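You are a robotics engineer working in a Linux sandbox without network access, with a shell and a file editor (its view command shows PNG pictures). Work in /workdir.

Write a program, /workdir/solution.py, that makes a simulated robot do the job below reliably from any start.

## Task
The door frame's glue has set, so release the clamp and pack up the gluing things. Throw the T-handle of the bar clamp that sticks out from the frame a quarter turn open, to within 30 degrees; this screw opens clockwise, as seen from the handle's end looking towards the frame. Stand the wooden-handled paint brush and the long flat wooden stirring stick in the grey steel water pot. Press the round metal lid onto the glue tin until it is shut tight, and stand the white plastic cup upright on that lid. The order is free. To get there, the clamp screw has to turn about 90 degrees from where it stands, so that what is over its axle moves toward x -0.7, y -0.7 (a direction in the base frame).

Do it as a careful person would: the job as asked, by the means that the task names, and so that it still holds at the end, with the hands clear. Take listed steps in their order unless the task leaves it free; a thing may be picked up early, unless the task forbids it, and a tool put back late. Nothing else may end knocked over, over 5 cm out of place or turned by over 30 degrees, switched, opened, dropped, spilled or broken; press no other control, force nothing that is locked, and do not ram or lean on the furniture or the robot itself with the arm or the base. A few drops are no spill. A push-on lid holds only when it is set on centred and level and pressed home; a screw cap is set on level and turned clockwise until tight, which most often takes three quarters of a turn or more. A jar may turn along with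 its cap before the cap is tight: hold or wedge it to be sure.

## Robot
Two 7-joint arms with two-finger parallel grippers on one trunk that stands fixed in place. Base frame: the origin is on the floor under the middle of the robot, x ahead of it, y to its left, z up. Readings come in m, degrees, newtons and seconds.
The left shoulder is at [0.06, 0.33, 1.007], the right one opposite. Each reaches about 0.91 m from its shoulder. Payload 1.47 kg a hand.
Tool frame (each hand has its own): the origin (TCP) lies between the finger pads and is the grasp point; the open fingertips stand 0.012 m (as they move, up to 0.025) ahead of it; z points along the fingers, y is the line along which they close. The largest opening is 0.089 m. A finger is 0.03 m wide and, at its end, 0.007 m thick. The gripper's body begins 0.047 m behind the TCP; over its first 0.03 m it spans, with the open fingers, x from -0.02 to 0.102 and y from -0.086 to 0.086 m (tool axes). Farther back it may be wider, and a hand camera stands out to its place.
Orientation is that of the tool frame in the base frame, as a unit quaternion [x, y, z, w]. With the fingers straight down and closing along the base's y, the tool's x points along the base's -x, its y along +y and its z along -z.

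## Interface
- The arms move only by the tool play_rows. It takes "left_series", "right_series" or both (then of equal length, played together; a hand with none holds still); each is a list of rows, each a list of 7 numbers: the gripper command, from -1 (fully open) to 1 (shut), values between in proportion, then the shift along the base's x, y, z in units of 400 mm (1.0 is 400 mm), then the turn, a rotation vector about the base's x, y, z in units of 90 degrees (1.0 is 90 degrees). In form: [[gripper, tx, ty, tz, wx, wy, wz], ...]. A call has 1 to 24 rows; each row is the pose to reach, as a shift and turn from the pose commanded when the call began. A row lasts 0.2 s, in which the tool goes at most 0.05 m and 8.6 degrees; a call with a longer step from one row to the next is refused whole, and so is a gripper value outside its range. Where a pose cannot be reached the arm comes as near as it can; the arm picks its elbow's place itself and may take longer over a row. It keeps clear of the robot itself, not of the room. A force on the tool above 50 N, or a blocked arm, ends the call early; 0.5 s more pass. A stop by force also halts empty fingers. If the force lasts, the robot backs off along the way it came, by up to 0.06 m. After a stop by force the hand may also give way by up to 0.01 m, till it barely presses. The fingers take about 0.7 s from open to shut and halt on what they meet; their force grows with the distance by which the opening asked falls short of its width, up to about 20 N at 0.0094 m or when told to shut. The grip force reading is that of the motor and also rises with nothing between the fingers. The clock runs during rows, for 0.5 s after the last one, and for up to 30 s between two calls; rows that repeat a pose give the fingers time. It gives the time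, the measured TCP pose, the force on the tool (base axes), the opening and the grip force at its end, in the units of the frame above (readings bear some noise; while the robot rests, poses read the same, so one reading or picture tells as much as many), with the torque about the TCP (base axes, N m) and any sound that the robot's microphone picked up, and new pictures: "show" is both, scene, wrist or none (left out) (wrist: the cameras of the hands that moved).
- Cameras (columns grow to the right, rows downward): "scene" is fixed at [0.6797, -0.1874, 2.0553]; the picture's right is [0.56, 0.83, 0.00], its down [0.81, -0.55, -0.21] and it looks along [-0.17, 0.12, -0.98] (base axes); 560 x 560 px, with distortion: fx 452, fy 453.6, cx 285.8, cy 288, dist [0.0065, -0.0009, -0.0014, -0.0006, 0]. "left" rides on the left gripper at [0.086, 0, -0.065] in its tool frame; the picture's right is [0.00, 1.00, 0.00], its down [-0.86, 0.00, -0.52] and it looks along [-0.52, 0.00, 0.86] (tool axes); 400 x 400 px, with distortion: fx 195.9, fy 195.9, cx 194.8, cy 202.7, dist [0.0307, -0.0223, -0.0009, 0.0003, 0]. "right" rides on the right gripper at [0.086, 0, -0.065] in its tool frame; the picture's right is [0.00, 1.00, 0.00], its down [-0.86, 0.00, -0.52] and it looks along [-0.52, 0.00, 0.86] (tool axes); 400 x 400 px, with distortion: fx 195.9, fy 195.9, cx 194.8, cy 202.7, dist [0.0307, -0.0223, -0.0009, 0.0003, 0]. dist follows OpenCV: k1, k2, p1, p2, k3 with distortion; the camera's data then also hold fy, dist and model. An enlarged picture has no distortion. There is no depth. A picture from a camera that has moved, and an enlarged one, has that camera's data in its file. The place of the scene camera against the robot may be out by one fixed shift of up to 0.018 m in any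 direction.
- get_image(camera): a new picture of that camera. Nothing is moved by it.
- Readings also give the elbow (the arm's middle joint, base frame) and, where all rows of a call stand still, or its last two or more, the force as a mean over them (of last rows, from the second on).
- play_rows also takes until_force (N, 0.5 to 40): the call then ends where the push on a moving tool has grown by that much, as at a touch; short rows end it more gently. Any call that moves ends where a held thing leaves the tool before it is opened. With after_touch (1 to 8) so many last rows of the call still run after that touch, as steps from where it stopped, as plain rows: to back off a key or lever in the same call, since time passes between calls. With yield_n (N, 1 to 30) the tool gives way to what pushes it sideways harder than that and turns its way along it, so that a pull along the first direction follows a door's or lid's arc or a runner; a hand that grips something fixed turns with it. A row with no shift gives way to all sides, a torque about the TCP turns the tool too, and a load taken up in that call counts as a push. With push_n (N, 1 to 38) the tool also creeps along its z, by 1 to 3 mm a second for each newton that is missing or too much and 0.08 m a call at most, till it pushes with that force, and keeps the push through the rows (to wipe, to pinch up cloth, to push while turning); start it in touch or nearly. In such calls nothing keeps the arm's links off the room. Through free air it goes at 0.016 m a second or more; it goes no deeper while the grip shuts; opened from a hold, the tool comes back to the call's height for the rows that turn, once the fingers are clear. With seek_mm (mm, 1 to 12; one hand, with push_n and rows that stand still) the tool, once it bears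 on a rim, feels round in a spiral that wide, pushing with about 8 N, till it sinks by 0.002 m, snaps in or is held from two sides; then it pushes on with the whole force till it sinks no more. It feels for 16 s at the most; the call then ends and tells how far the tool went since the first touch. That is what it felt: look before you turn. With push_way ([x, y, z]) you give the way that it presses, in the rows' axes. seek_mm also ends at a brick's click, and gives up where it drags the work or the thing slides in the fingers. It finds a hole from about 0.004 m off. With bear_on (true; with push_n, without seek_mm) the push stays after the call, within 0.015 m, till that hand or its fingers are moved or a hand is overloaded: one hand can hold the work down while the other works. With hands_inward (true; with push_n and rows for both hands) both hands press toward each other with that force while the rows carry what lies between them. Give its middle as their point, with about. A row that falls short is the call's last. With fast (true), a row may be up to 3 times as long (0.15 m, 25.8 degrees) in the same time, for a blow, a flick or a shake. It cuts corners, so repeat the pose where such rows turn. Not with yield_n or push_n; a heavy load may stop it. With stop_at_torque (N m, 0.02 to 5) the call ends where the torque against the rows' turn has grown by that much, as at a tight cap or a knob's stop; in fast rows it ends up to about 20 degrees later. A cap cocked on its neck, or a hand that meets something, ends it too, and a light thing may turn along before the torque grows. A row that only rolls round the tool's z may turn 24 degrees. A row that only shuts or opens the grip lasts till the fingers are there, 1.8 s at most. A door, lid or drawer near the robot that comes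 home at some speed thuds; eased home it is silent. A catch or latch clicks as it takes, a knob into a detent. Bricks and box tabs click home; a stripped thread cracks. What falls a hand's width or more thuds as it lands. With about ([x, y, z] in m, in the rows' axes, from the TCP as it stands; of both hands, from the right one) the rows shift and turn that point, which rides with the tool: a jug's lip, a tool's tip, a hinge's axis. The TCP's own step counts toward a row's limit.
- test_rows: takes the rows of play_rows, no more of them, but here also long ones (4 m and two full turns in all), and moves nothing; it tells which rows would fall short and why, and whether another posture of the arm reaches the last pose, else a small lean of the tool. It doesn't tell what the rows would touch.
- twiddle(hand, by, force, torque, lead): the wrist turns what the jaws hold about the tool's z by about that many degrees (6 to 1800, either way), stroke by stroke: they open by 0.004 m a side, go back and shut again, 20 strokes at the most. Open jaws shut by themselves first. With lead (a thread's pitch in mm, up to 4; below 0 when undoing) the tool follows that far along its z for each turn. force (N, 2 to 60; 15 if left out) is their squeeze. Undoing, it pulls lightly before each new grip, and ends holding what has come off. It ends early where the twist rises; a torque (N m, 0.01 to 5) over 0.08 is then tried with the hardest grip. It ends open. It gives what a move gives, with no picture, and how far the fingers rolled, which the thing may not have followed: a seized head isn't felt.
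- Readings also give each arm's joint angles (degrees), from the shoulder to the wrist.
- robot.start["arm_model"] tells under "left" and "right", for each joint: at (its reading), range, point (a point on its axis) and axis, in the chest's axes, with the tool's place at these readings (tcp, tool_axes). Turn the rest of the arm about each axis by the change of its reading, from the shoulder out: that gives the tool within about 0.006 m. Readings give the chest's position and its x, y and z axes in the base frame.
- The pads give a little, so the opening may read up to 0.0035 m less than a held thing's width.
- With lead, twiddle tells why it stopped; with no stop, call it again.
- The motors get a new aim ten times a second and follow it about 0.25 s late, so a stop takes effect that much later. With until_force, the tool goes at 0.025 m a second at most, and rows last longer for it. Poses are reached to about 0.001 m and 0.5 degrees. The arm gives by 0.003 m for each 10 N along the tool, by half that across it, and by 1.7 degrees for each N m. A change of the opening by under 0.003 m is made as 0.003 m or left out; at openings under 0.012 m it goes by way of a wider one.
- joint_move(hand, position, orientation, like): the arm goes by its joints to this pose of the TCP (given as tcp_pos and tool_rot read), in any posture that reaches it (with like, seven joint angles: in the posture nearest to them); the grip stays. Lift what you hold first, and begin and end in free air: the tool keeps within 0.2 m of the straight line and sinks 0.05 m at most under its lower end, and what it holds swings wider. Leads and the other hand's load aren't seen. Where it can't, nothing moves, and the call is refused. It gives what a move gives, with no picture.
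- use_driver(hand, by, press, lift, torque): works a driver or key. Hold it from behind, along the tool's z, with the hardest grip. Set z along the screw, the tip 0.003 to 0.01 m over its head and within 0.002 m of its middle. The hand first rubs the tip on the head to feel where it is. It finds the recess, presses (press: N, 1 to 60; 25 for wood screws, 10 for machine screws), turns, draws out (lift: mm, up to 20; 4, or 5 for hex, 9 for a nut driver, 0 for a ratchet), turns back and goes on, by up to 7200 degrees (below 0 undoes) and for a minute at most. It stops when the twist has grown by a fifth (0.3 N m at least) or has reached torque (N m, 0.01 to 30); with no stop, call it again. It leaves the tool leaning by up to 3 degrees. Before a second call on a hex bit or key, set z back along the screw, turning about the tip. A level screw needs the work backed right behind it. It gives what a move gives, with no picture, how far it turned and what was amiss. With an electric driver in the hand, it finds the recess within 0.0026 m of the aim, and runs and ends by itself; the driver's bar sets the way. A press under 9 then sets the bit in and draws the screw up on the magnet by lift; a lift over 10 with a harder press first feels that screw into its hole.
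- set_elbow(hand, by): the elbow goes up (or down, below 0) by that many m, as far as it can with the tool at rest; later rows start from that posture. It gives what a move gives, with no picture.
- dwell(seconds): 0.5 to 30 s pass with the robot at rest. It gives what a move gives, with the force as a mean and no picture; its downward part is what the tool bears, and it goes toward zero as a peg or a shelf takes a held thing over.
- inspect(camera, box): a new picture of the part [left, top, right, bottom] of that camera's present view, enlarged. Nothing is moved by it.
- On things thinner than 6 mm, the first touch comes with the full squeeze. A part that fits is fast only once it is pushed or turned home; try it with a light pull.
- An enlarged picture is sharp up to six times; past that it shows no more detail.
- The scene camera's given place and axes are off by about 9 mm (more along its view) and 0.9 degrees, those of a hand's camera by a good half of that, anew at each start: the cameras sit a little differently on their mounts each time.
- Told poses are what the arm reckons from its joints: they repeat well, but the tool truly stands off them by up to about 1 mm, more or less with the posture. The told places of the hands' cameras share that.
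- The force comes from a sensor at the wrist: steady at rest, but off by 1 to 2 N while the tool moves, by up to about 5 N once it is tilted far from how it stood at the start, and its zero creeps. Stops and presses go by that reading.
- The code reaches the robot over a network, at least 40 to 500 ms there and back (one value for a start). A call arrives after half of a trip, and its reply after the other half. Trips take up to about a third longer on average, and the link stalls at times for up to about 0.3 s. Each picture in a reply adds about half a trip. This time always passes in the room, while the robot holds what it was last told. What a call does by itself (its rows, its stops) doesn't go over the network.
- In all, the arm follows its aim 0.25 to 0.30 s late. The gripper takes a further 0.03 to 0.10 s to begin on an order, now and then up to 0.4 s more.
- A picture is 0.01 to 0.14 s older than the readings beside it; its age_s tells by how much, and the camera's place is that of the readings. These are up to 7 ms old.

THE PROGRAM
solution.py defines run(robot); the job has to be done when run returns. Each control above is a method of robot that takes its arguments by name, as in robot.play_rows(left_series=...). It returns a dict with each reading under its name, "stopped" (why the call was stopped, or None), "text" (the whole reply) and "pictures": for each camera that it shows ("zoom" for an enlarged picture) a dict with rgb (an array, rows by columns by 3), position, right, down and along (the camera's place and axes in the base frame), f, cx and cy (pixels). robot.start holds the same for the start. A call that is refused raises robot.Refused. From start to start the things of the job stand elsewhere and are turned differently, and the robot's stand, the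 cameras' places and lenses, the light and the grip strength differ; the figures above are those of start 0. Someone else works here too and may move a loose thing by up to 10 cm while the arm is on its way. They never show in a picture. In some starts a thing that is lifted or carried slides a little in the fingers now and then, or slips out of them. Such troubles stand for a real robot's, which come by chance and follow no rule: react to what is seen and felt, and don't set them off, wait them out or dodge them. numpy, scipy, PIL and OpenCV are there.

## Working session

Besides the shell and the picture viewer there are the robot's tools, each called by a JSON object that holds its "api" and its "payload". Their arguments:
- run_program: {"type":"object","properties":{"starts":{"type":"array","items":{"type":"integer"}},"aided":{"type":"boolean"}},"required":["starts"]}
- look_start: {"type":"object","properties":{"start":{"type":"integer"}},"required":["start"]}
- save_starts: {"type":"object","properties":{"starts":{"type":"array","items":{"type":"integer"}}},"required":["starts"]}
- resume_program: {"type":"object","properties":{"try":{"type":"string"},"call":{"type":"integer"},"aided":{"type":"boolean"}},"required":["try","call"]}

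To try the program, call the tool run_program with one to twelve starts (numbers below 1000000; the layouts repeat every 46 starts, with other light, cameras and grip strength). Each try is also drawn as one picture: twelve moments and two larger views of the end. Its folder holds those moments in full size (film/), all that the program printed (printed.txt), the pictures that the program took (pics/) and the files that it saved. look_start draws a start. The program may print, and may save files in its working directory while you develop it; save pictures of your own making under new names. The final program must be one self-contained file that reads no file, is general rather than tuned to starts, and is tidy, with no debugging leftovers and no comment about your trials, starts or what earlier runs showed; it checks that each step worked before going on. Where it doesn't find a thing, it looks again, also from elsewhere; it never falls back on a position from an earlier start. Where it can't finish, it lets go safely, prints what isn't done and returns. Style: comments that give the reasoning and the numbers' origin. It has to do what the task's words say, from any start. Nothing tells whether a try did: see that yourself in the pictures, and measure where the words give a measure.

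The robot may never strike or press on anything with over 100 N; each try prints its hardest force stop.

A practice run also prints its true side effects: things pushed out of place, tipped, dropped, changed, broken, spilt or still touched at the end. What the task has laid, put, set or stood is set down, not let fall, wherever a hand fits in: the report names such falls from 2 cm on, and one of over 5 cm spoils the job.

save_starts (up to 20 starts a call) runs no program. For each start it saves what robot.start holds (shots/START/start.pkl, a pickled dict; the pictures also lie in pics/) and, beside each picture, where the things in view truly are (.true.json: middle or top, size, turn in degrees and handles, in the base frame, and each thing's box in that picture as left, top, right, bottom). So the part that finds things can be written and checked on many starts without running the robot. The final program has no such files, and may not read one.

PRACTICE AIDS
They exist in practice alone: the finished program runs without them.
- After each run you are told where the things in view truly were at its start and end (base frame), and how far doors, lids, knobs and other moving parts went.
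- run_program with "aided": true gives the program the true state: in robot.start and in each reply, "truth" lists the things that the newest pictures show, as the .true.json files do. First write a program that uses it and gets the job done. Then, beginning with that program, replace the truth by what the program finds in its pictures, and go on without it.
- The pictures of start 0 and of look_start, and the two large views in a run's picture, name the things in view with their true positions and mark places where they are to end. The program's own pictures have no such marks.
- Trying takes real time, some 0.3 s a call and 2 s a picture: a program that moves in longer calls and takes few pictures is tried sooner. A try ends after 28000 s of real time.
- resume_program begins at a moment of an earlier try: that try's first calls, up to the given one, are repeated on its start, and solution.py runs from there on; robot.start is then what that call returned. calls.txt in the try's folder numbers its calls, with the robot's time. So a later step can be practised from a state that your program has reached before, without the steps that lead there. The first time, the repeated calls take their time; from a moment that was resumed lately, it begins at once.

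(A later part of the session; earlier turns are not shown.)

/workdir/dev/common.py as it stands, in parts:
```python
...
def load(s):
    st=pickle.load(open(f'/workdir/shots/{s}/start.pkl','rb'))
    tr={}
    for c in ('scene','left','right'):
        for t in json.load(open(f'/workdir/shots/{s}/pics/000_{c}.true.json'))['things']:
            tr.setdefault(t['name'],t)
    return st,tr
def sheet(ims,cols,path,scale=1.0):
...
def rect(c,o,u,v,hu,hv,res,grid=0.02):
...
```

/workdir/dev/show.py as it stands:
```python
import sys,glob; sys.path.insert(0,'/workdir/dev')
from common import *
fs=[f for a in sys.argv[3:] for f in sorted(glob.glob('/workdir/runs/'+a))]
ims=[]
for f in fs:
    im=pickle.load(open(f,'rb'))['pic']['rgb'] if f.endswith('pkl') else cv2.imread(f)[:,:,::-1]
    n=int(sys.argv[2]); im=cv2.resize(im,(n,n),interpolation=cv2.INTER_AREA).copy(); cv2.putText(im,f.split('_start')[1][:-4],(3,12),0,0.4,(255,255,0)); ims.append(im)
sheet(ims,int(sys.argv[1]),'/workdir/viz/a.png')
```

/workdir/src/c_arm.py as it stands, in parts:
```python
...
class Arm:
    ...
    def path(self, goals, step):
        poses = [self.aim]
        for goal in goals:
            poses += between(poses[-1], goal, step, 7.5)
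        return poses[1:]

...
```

View /workdir/viz/a.png

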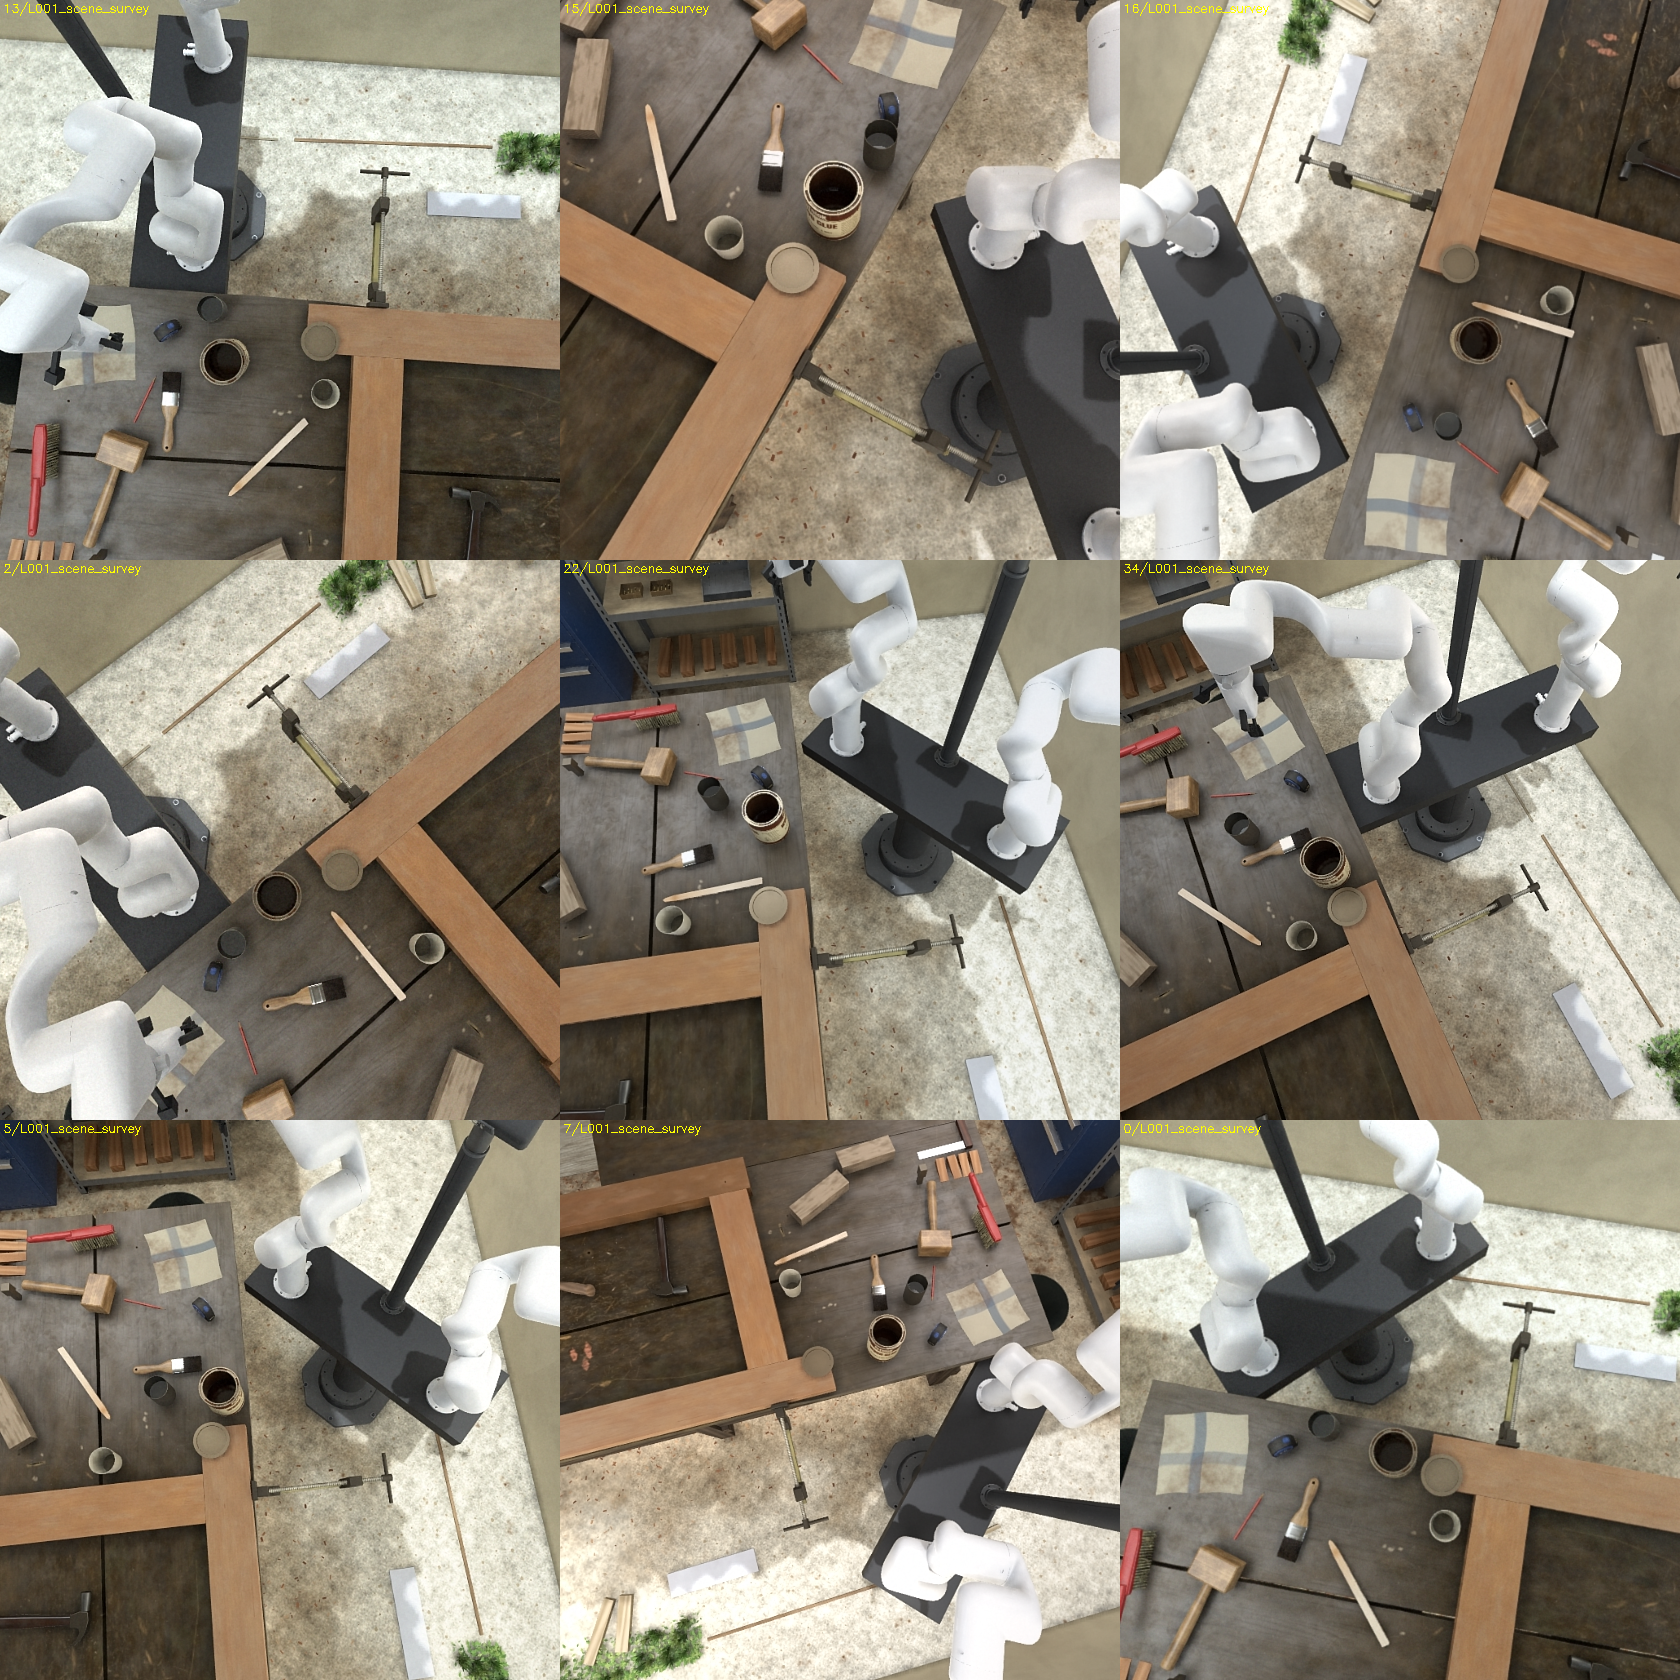

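```bash
cd /workdir && cat > dev/data.py <<'EOF'
import sys,glob,os; sys.path.insert(0,'/workdir/dev')
from common import *
NAMES={'paint brush':'brush','stirring stick':'stick','brush water pot':'pot','glue tin':'tin','tin lid':'lid','glue cup':'cup','clamp screw':'handle'}
INV={v:k for k,v in NAMES.items()}
def P(f): return pickle.load(open(f,'rb'))
def G(p): return sorted(glob.glob('/workdir/runs/'+p))
def top(t): return np.array([t['centre'][0],t['centre'][1],t['foot_top_z'][1]])
EOF
python3 - <<'EOF'
import sys; sys.path.insert(0,'/workdir/dev')
from data import *
ims=[]
for name in ('pot','cup','tin','lid'):
    for f in G('017_start*/Z_%s.pkl'%name):
        d=P(f); t=d['all'][INV[name]]
        ims.append(rect(d['pic'],top(t),[1,0,0],[0,1,0],.1,.1,.001,0))
for name in ('pot','cup','tin','lid'):
    k=0
    for s in (13,15,16,2,22,34,5,7):
        fs=[f for f in G('017_start%d/L00*cal.pkl'%s) if any(t['name']==INV[name] for t in P(f)['truth'])]
        if not fs: ims.append(np.zeros((200,200,3),np.uint8)); continue
        d=P(fs[k%len(fs)]); t=d['all'][INV[name]]; k+=1
        ims.append(rect(d['pic'],top(t),[1,0,0],[0,1,0],.1,.1,.001,0))
sheet(ims,8,'viz/a.png')
EOF
```

```text
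(no output)
```

View /workdir/viz/a.png

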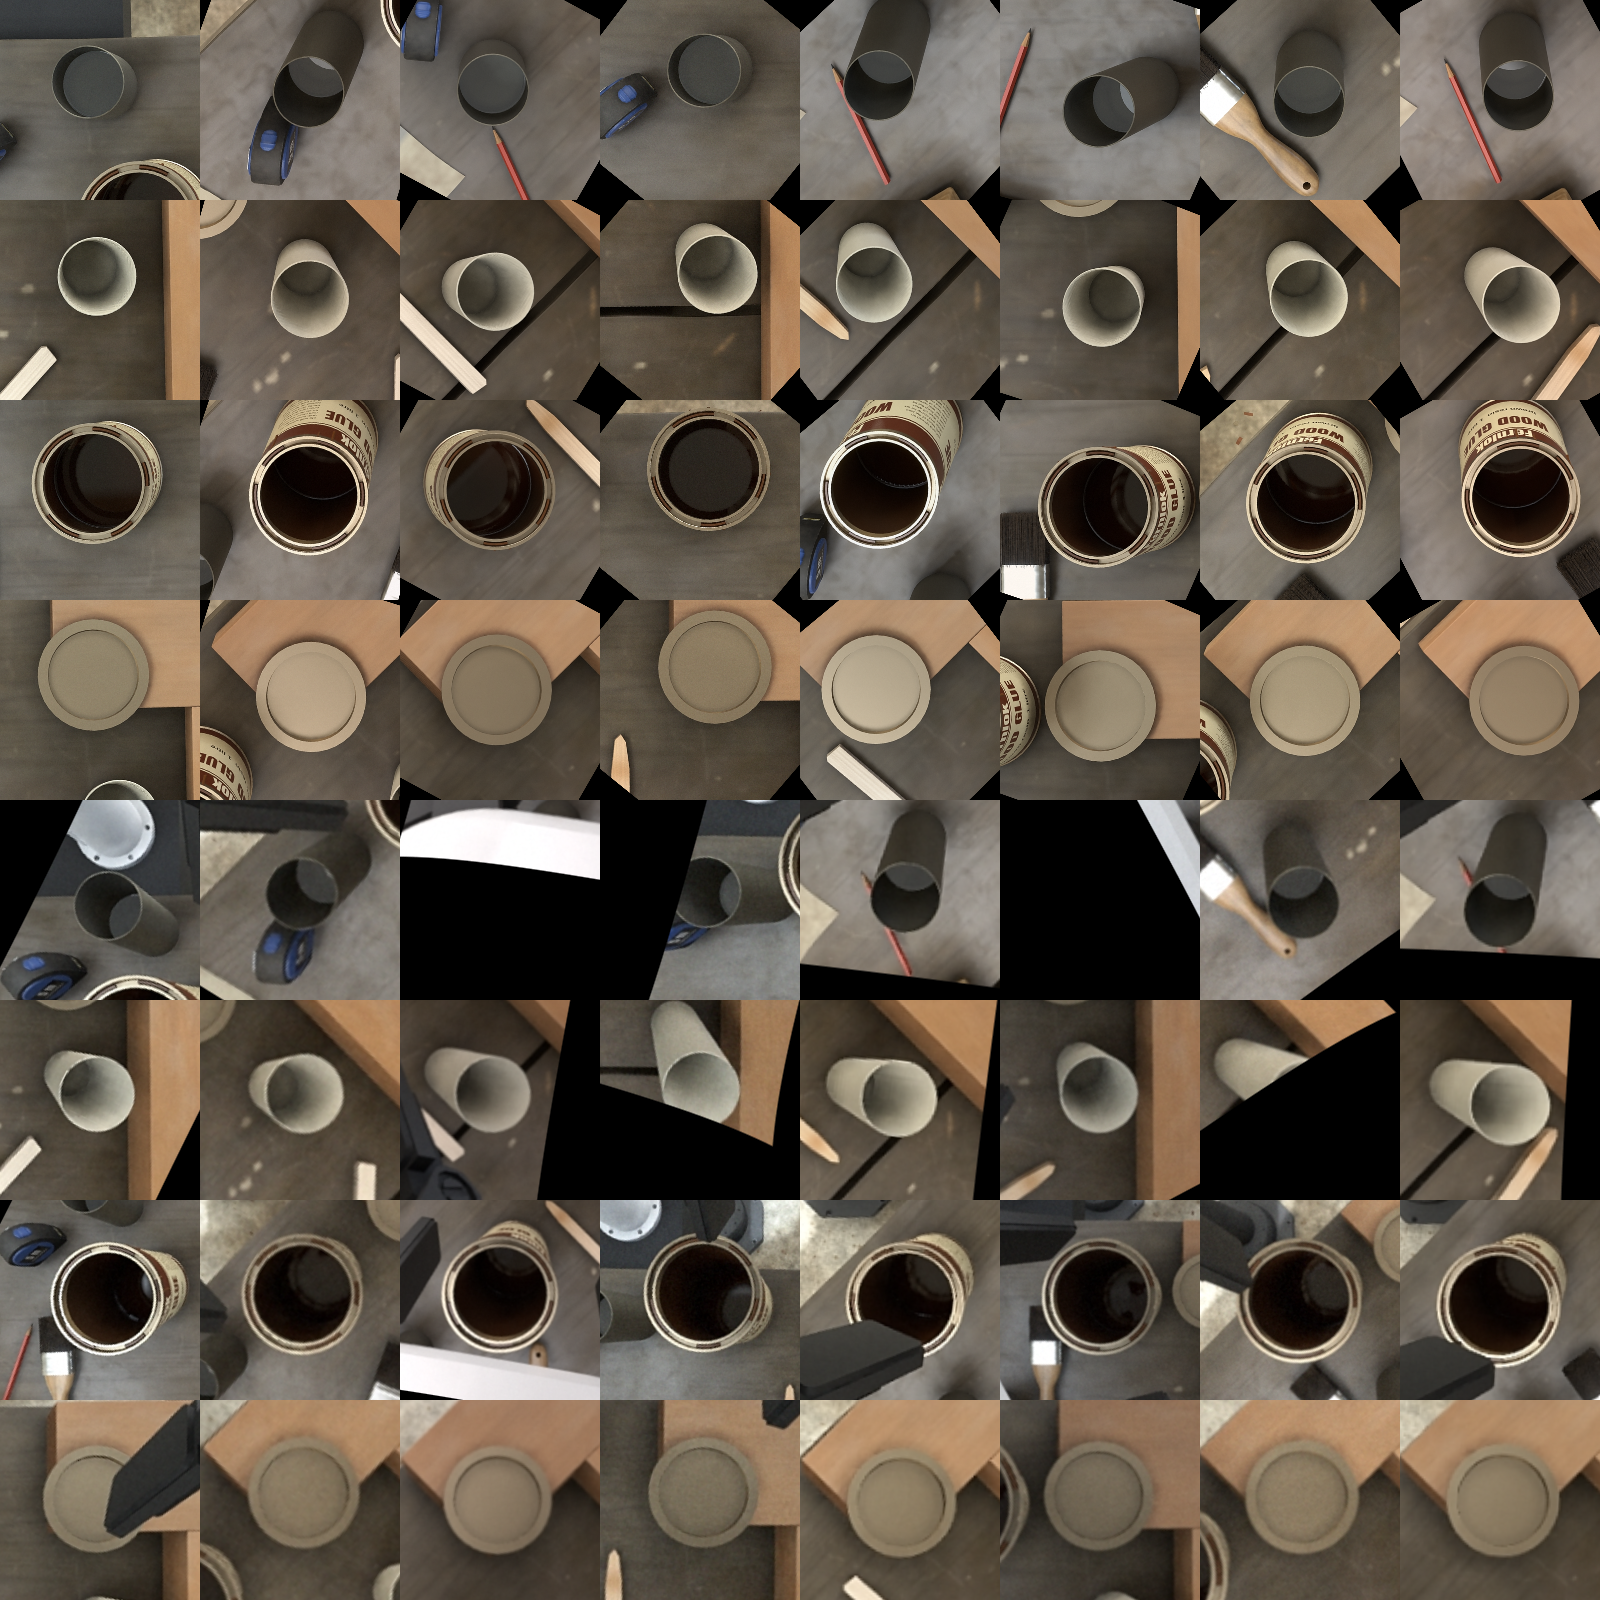

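```bash
cd /workdir && python3 dev/show.py 6 270 '017_start{5}/L*held*' '017_start5/L*held*' '017_start13/L*held*' '017_start15/L*held*' '017_start22/L*right_held*' '017_start34/L*right_held*'
```

```text
(no output)
```

View /workdir/viz/a.png

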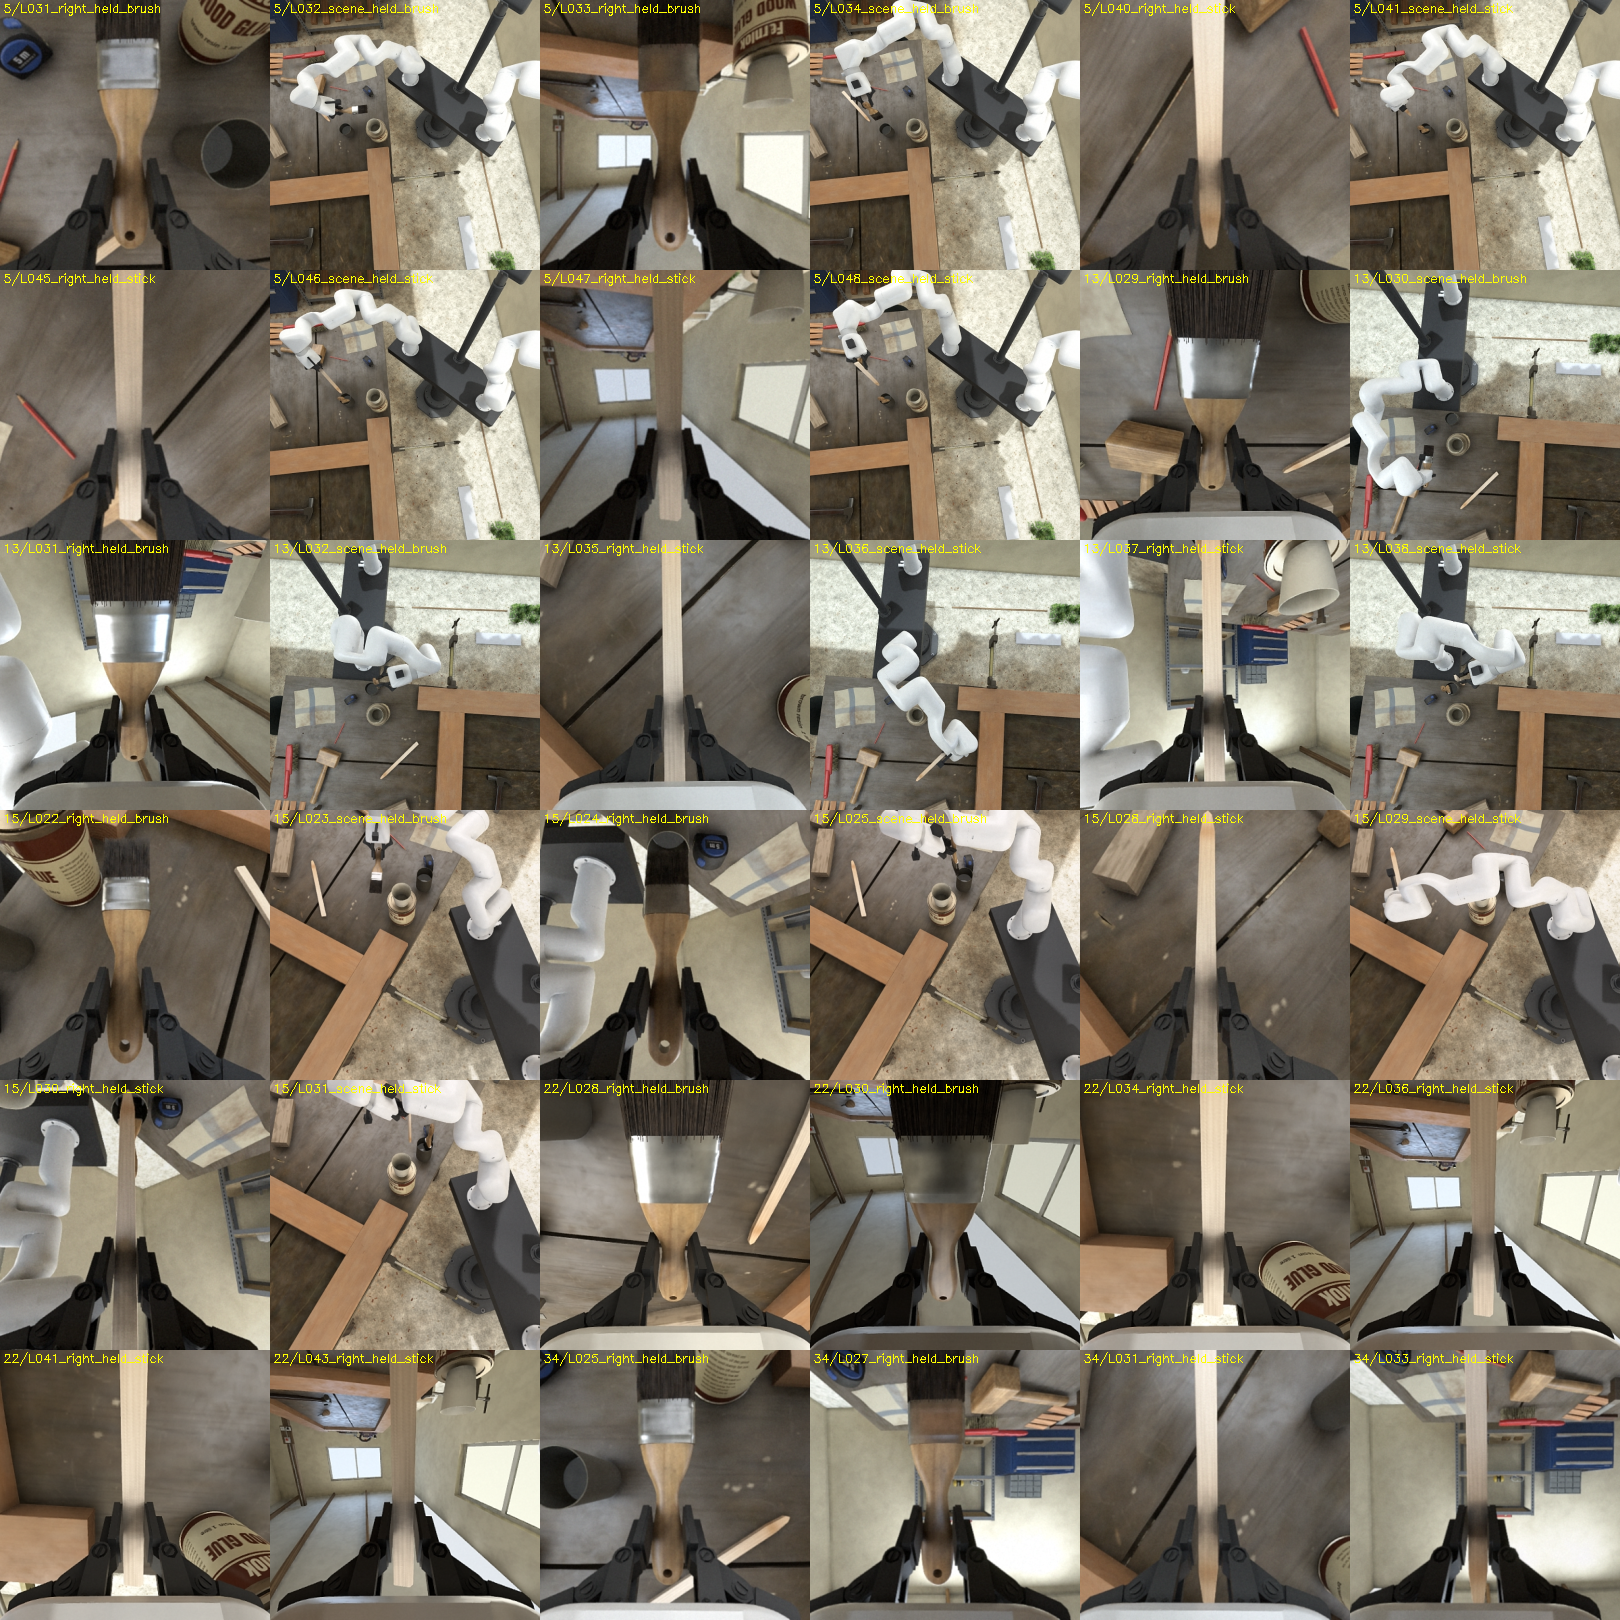

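```bash
cd /workdir && python3 - <<'EOF'
import sys; sys.path.insert(0,'/workdir/dev')
from data import *
ims=[]
for s in (5,13,15):
    for f in G('017_start%d/L*_right_*.pkl'%s):
        d=P(f)
        if d['tag'] in('handle','bar','lid','cup'):
            im=cv2.resize(d['pic']['rgb'],(200,200),interpolation=cv2.INTER_AREA); cv2.putText(im,f.split('_start')[1][:-4].replace('_right',''),(3,12),0,0.4,(255,255,0)); ims.append(im)
print(len(ims)); sheet(ims,8,'viz/a.png')
EOF
```

```text
52
```

View /workdir/viz/a.png

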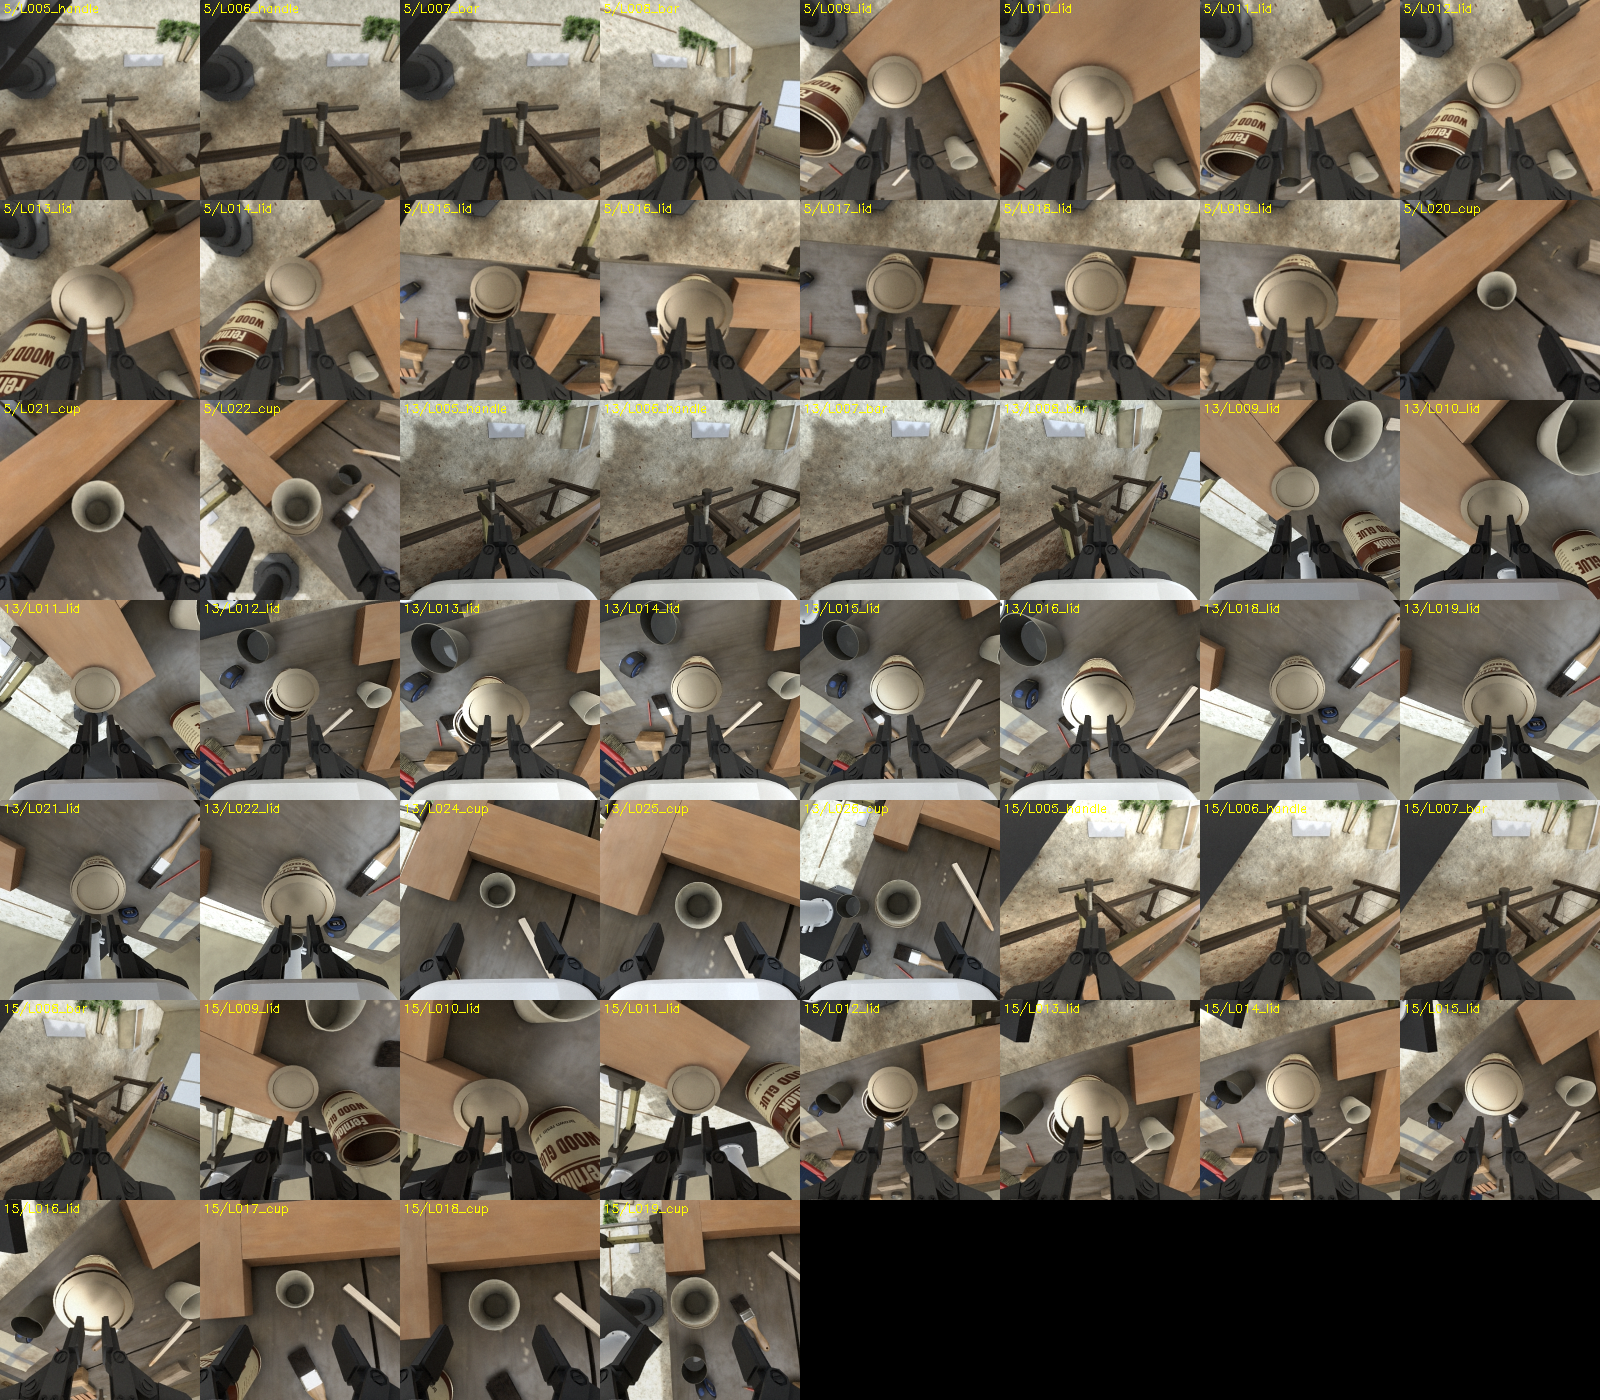

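```bash
cd /workdir && python3 - <<'EOF'
import sys; sys.path.insert(0,'/workdir/dev')
from data import *
ims=[]
for f in ['017_start5/L015*','017_start5/L017*','017_start13/L012*','017_start13/L015*','017_start13/L018*','017_start15/L015*']:
    d=P(G(f)[0]); t=d['all']['tin lid']; ims.append(rect(d['pic'],top(t),[1,0,0],[0,1,0],.08,.08,.0006,0))
for s in (13,15,16,22,34,7):
    d=P(G('017_start%d/Z_handle.pkl'%s)[0]); t=d['all']['clamp screw']; ax=np.array(t['axis']); c=np.array(t['pivot'])-.043*ax
    ims.append(rect(d['pic'],c+.02*ax,ax,np.cross([0,0,1],ax),.12,.12,.0009,0))
for s in (13,15,16,22,34,7):
    d=P(G('017_start%d/L005*.pkl'%s)[0]); t=d['all']['clamp screw']; ax=np.array(t['axis']); c=np.array(t['pivot'])-.043*ax
    ims.append(rect(d['pic'],c+.02*ax,ax,np.cross([0,0,1],ax),.12,.12,.0009,0))
for s in (13,15,16,22,34,7):
    d=P(G('017_start%d/Z_brush.pkl'%s)[0]); t=d['all']['paint brush']; a=np.radians(t['yaw']); ax=np.array([np.cos(a),np.sin(a),0])
    ims.append(rect(d['pic'],top(t),ax,np.cross([0,0,1],ax),.15,.075,.0011,0))
sheet(ims,6,'viz/a.png')
EOF
```

```text
(no output)
```

View /workdir/viz/a.png

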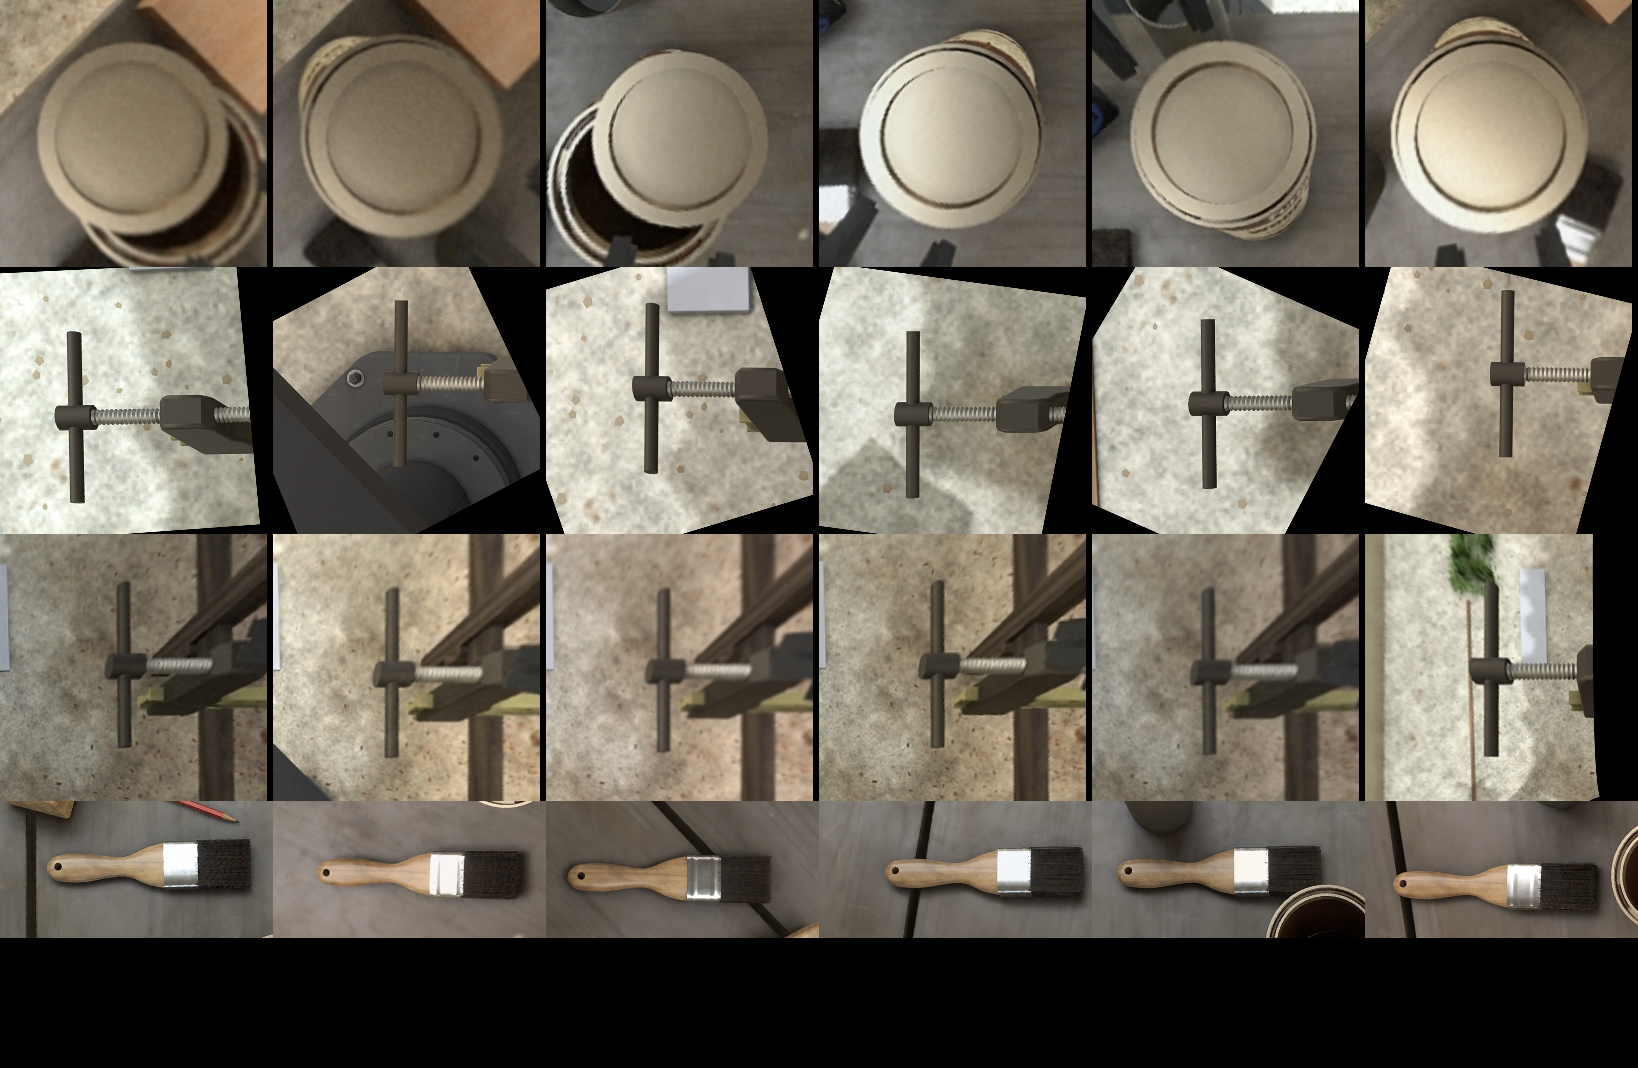

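```bash
cd /workdir && cat >> dev/data.py <<'EOF'
def frame_truth(tr):
    t=tr['clamp screw']; ax=np.array(t['axis'],float); ax/=np.linalg.norm(ax); h=np.array(t['pivot'])-.043*ax
    u=np.cross([0,0,1],ax); c=h+.418*ax-.203*u; c[2]=.843
    return c,u,-ax,h
EOF
python3 - <<'EOF'
import sys; sys.path.insert(0,'/workdir/dev')
from data import *
np.set_printoptions(suppress=True,precision=3,linewidth=170)
R={}; C=[]
for s in range(46):
    st,tr=load(s)
    if 'clamp screw' not in tr: print(s,'no clamp'); continue
    c,u,v,h=frame_truth(tr); C.append([*c[:2],np.degrees(np.arctan2(u[1],u[0])),tr['clamp screw']['now']])
    for k,t in tr.items():
        d=np.array(t['centre'])-c; R.setdefault(k,[]).append([d@u,d@v,t['foot_top_z'][1] if 'foot_top_z' in t else 0,*t.get('size',[0,0,0])])
C=np.array(C); print('corner',C.min(0),C.max(0))
for k,r in R.items():
    r=np.array(r); print('%-18s n%2d u %.3f..%.3f v %.3f..%.3f top %.3f'%(k,len(r),r[:,0].min(),r[:,0].max(),r[:,1].min(),r[:,1].max(),r[:,2].max()),np.median(r[:,3:],0))
fs=[(load(s)[0]['pictures']['right']['f'],load(s)[0]['pictures']['scene']['f']) for s in range(60)]
print(np.min(fs,0),np.max(fs,0))
print(load(0)[0]['pictures']['right'].keys())
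EOF
awk '{print}' /tmp/fall.txt | grep -c ' l:'
```

```text
corner [ 0.374 -0.475  0.    -0.   ] [ 0.601 -0.001 45.    -0.   ]
clamp screw        n46 u 0.202..0.203 v 0.301..0.303 top 0.000 [0. 0. 0.]
paint brush        n46 u -0.379..-0.067 v -0.450..-0.053 top 0.817 [0.22  0.051 0.017]
brush water pot    n46 u -0.390..-0.134 v -0.309..-0.034 top 0.895 [0.072 0.072 0.095]
glue tin           n46 u -0.276..-0.095 v -0.235..-0.035 top 0.938 [0.116 0.116 0.138]
stirring stick     n46 u -0.246..-0.044 v -0.551..-0.266 top 0.808 [0.302 0.021 0.008]
glue cup           n46 u -0.061..0.075 v -0.429..-0.230 top 0.875 [0.078 0.076 0.075]
tin lid            n46 u 0.035..0.036 v -0.105..-0.105 top 0.850 [0.11  0.11  0.007]
tape measure       n38 u -0.404..-0.404 v -0.105..-0.105 top 0.867 [0.072 0.032 0.067]
clamp jaw          n10 u 0.202..0.202 v 0.041..0.043 top 0.000 [0. 0. 0.]
red pencil         n 1 u -0.457..-0.457 v -0.312..-0.312 top 0.807 [0.125 0.008 0.007]
[195.9 367.3] [195.9 628.5]
dict_keys(['position', 'right', 'down', 'along', 'f', 'cx', 'cy', 'fy', 'dist', 'model', 'age_s', 'rgb'])
0
```

```bash
cd /workdir && python3 - <<'EOF'
import sys; sys.path.insert(0,'/workdir/dev')
from data import *
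np.set_printoptions(suppress=True,precision=3,linewidth=170)
for s in (13,15,16,2,22,34,5,7):
    d=P(G('017_start%d/L005*'%s)[0]); c=d['pic']; T=d['tool']; R=T[:3,:3]
    print(s,c['f'],c['fy'],c['cx'],c['cy'],R.T@(c['position']-T[:3,3]),R.T@c['along'],R.T@c['right'],c['dist'],c['rgb'].shape)
from scipy.spatial.transform import Rotation
A=[]
for s in range(60):
    st,_=load(s); c=st['pictures']['right']; R=Rotation.from_quat(st['right_tool_rot']).as_matrix()
    A.append([*(R.T@(c['position']-st['right_tcp_pos'])),*(R.T@c['along'])])
A=np.array(A); print(np.unique(A.round(2),axis=0,return_counts=True))
EOF
```

```text
13 195.9 195.9 194.8 202.7 [ 0.086 -0.001 -0.064] [-0.517  0.001  0.856] [-0.001  1.    -0.002] [ 0.031 -0.022 -0.001  0.     0.   ] (400, 400, 3)
15 195.9 195.9 194.8 202.7 [ 0.086  0.    -0.064] [-0.516 -0.     0.857] [-0.002  1.    -0.001] [ 0.031 -0.022 -0.001  0.     0.   ] (400, 400, 3)
16 195.9 195.9 194.8 202.7 [ 0.086 -0.    -0.063] [-0.518 -0.     0.855] [-0.001  1.    -0.   ] [ 0.031 -0.022 -0.001  0.     0.   ] (400, 400, 3)
2 195.9 195.9 194.8 202.7 [ 0.086 -0.    -0.063] [-0.515 -0.001  0.857] [0.001 1.    0.002] [ 0.031 -0.022 -0.001  0.     0.   ] (400, 400, 3)
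22 195.9 195.9 194.8 202.7 [ 0.085  0.001 -0.064] [-0.515 -0.002  0.857] [-0.002  1.     0.001] [ 0.031 -0.022 -0.001  0.     0.   ] (400, 400, 3)
34 195.9 195.9 194.8 202.7 [ 0.087 -0.001 -0.064] [-0.518  0.001  0.855] [0.002 1.    0.001] [ 0.031 -0.022 -0.001  0.     0.   ] (400, 400, 3)
5 195.9 195.9 194.8 202.7 [ 0.085  0.    -0.064] [-0.517  0.001  0.856] [ 0.001  1.    -0.001] [ 0.031 -0.022 -0.001  0.     0.   ] (400, 400, 3)
7 195.9 195.9 194.8 202.7 [ 0.087  0.001 -0.064] [-0.517  0.004  0.856] [ 0.002  1.    -0.003] [ 0.031 -0.022 -0.001  0.     0.   ] (400, 400, 3)
(array([[ 0.08, -0.  , -0.06, -0.52, -0.  ,  0.86],
       [ 0.09, -0.  , -0.06, -0.52,  0.  ,  0.85],
       [ 0.09, -0.  , -0.06, -0.52,  0.  ,  0.86],
       [ 0.09,  0.  , -0.06, -0.51,  0.  ,  0.86]]), array([ 2,  1, 55,  2]))
```

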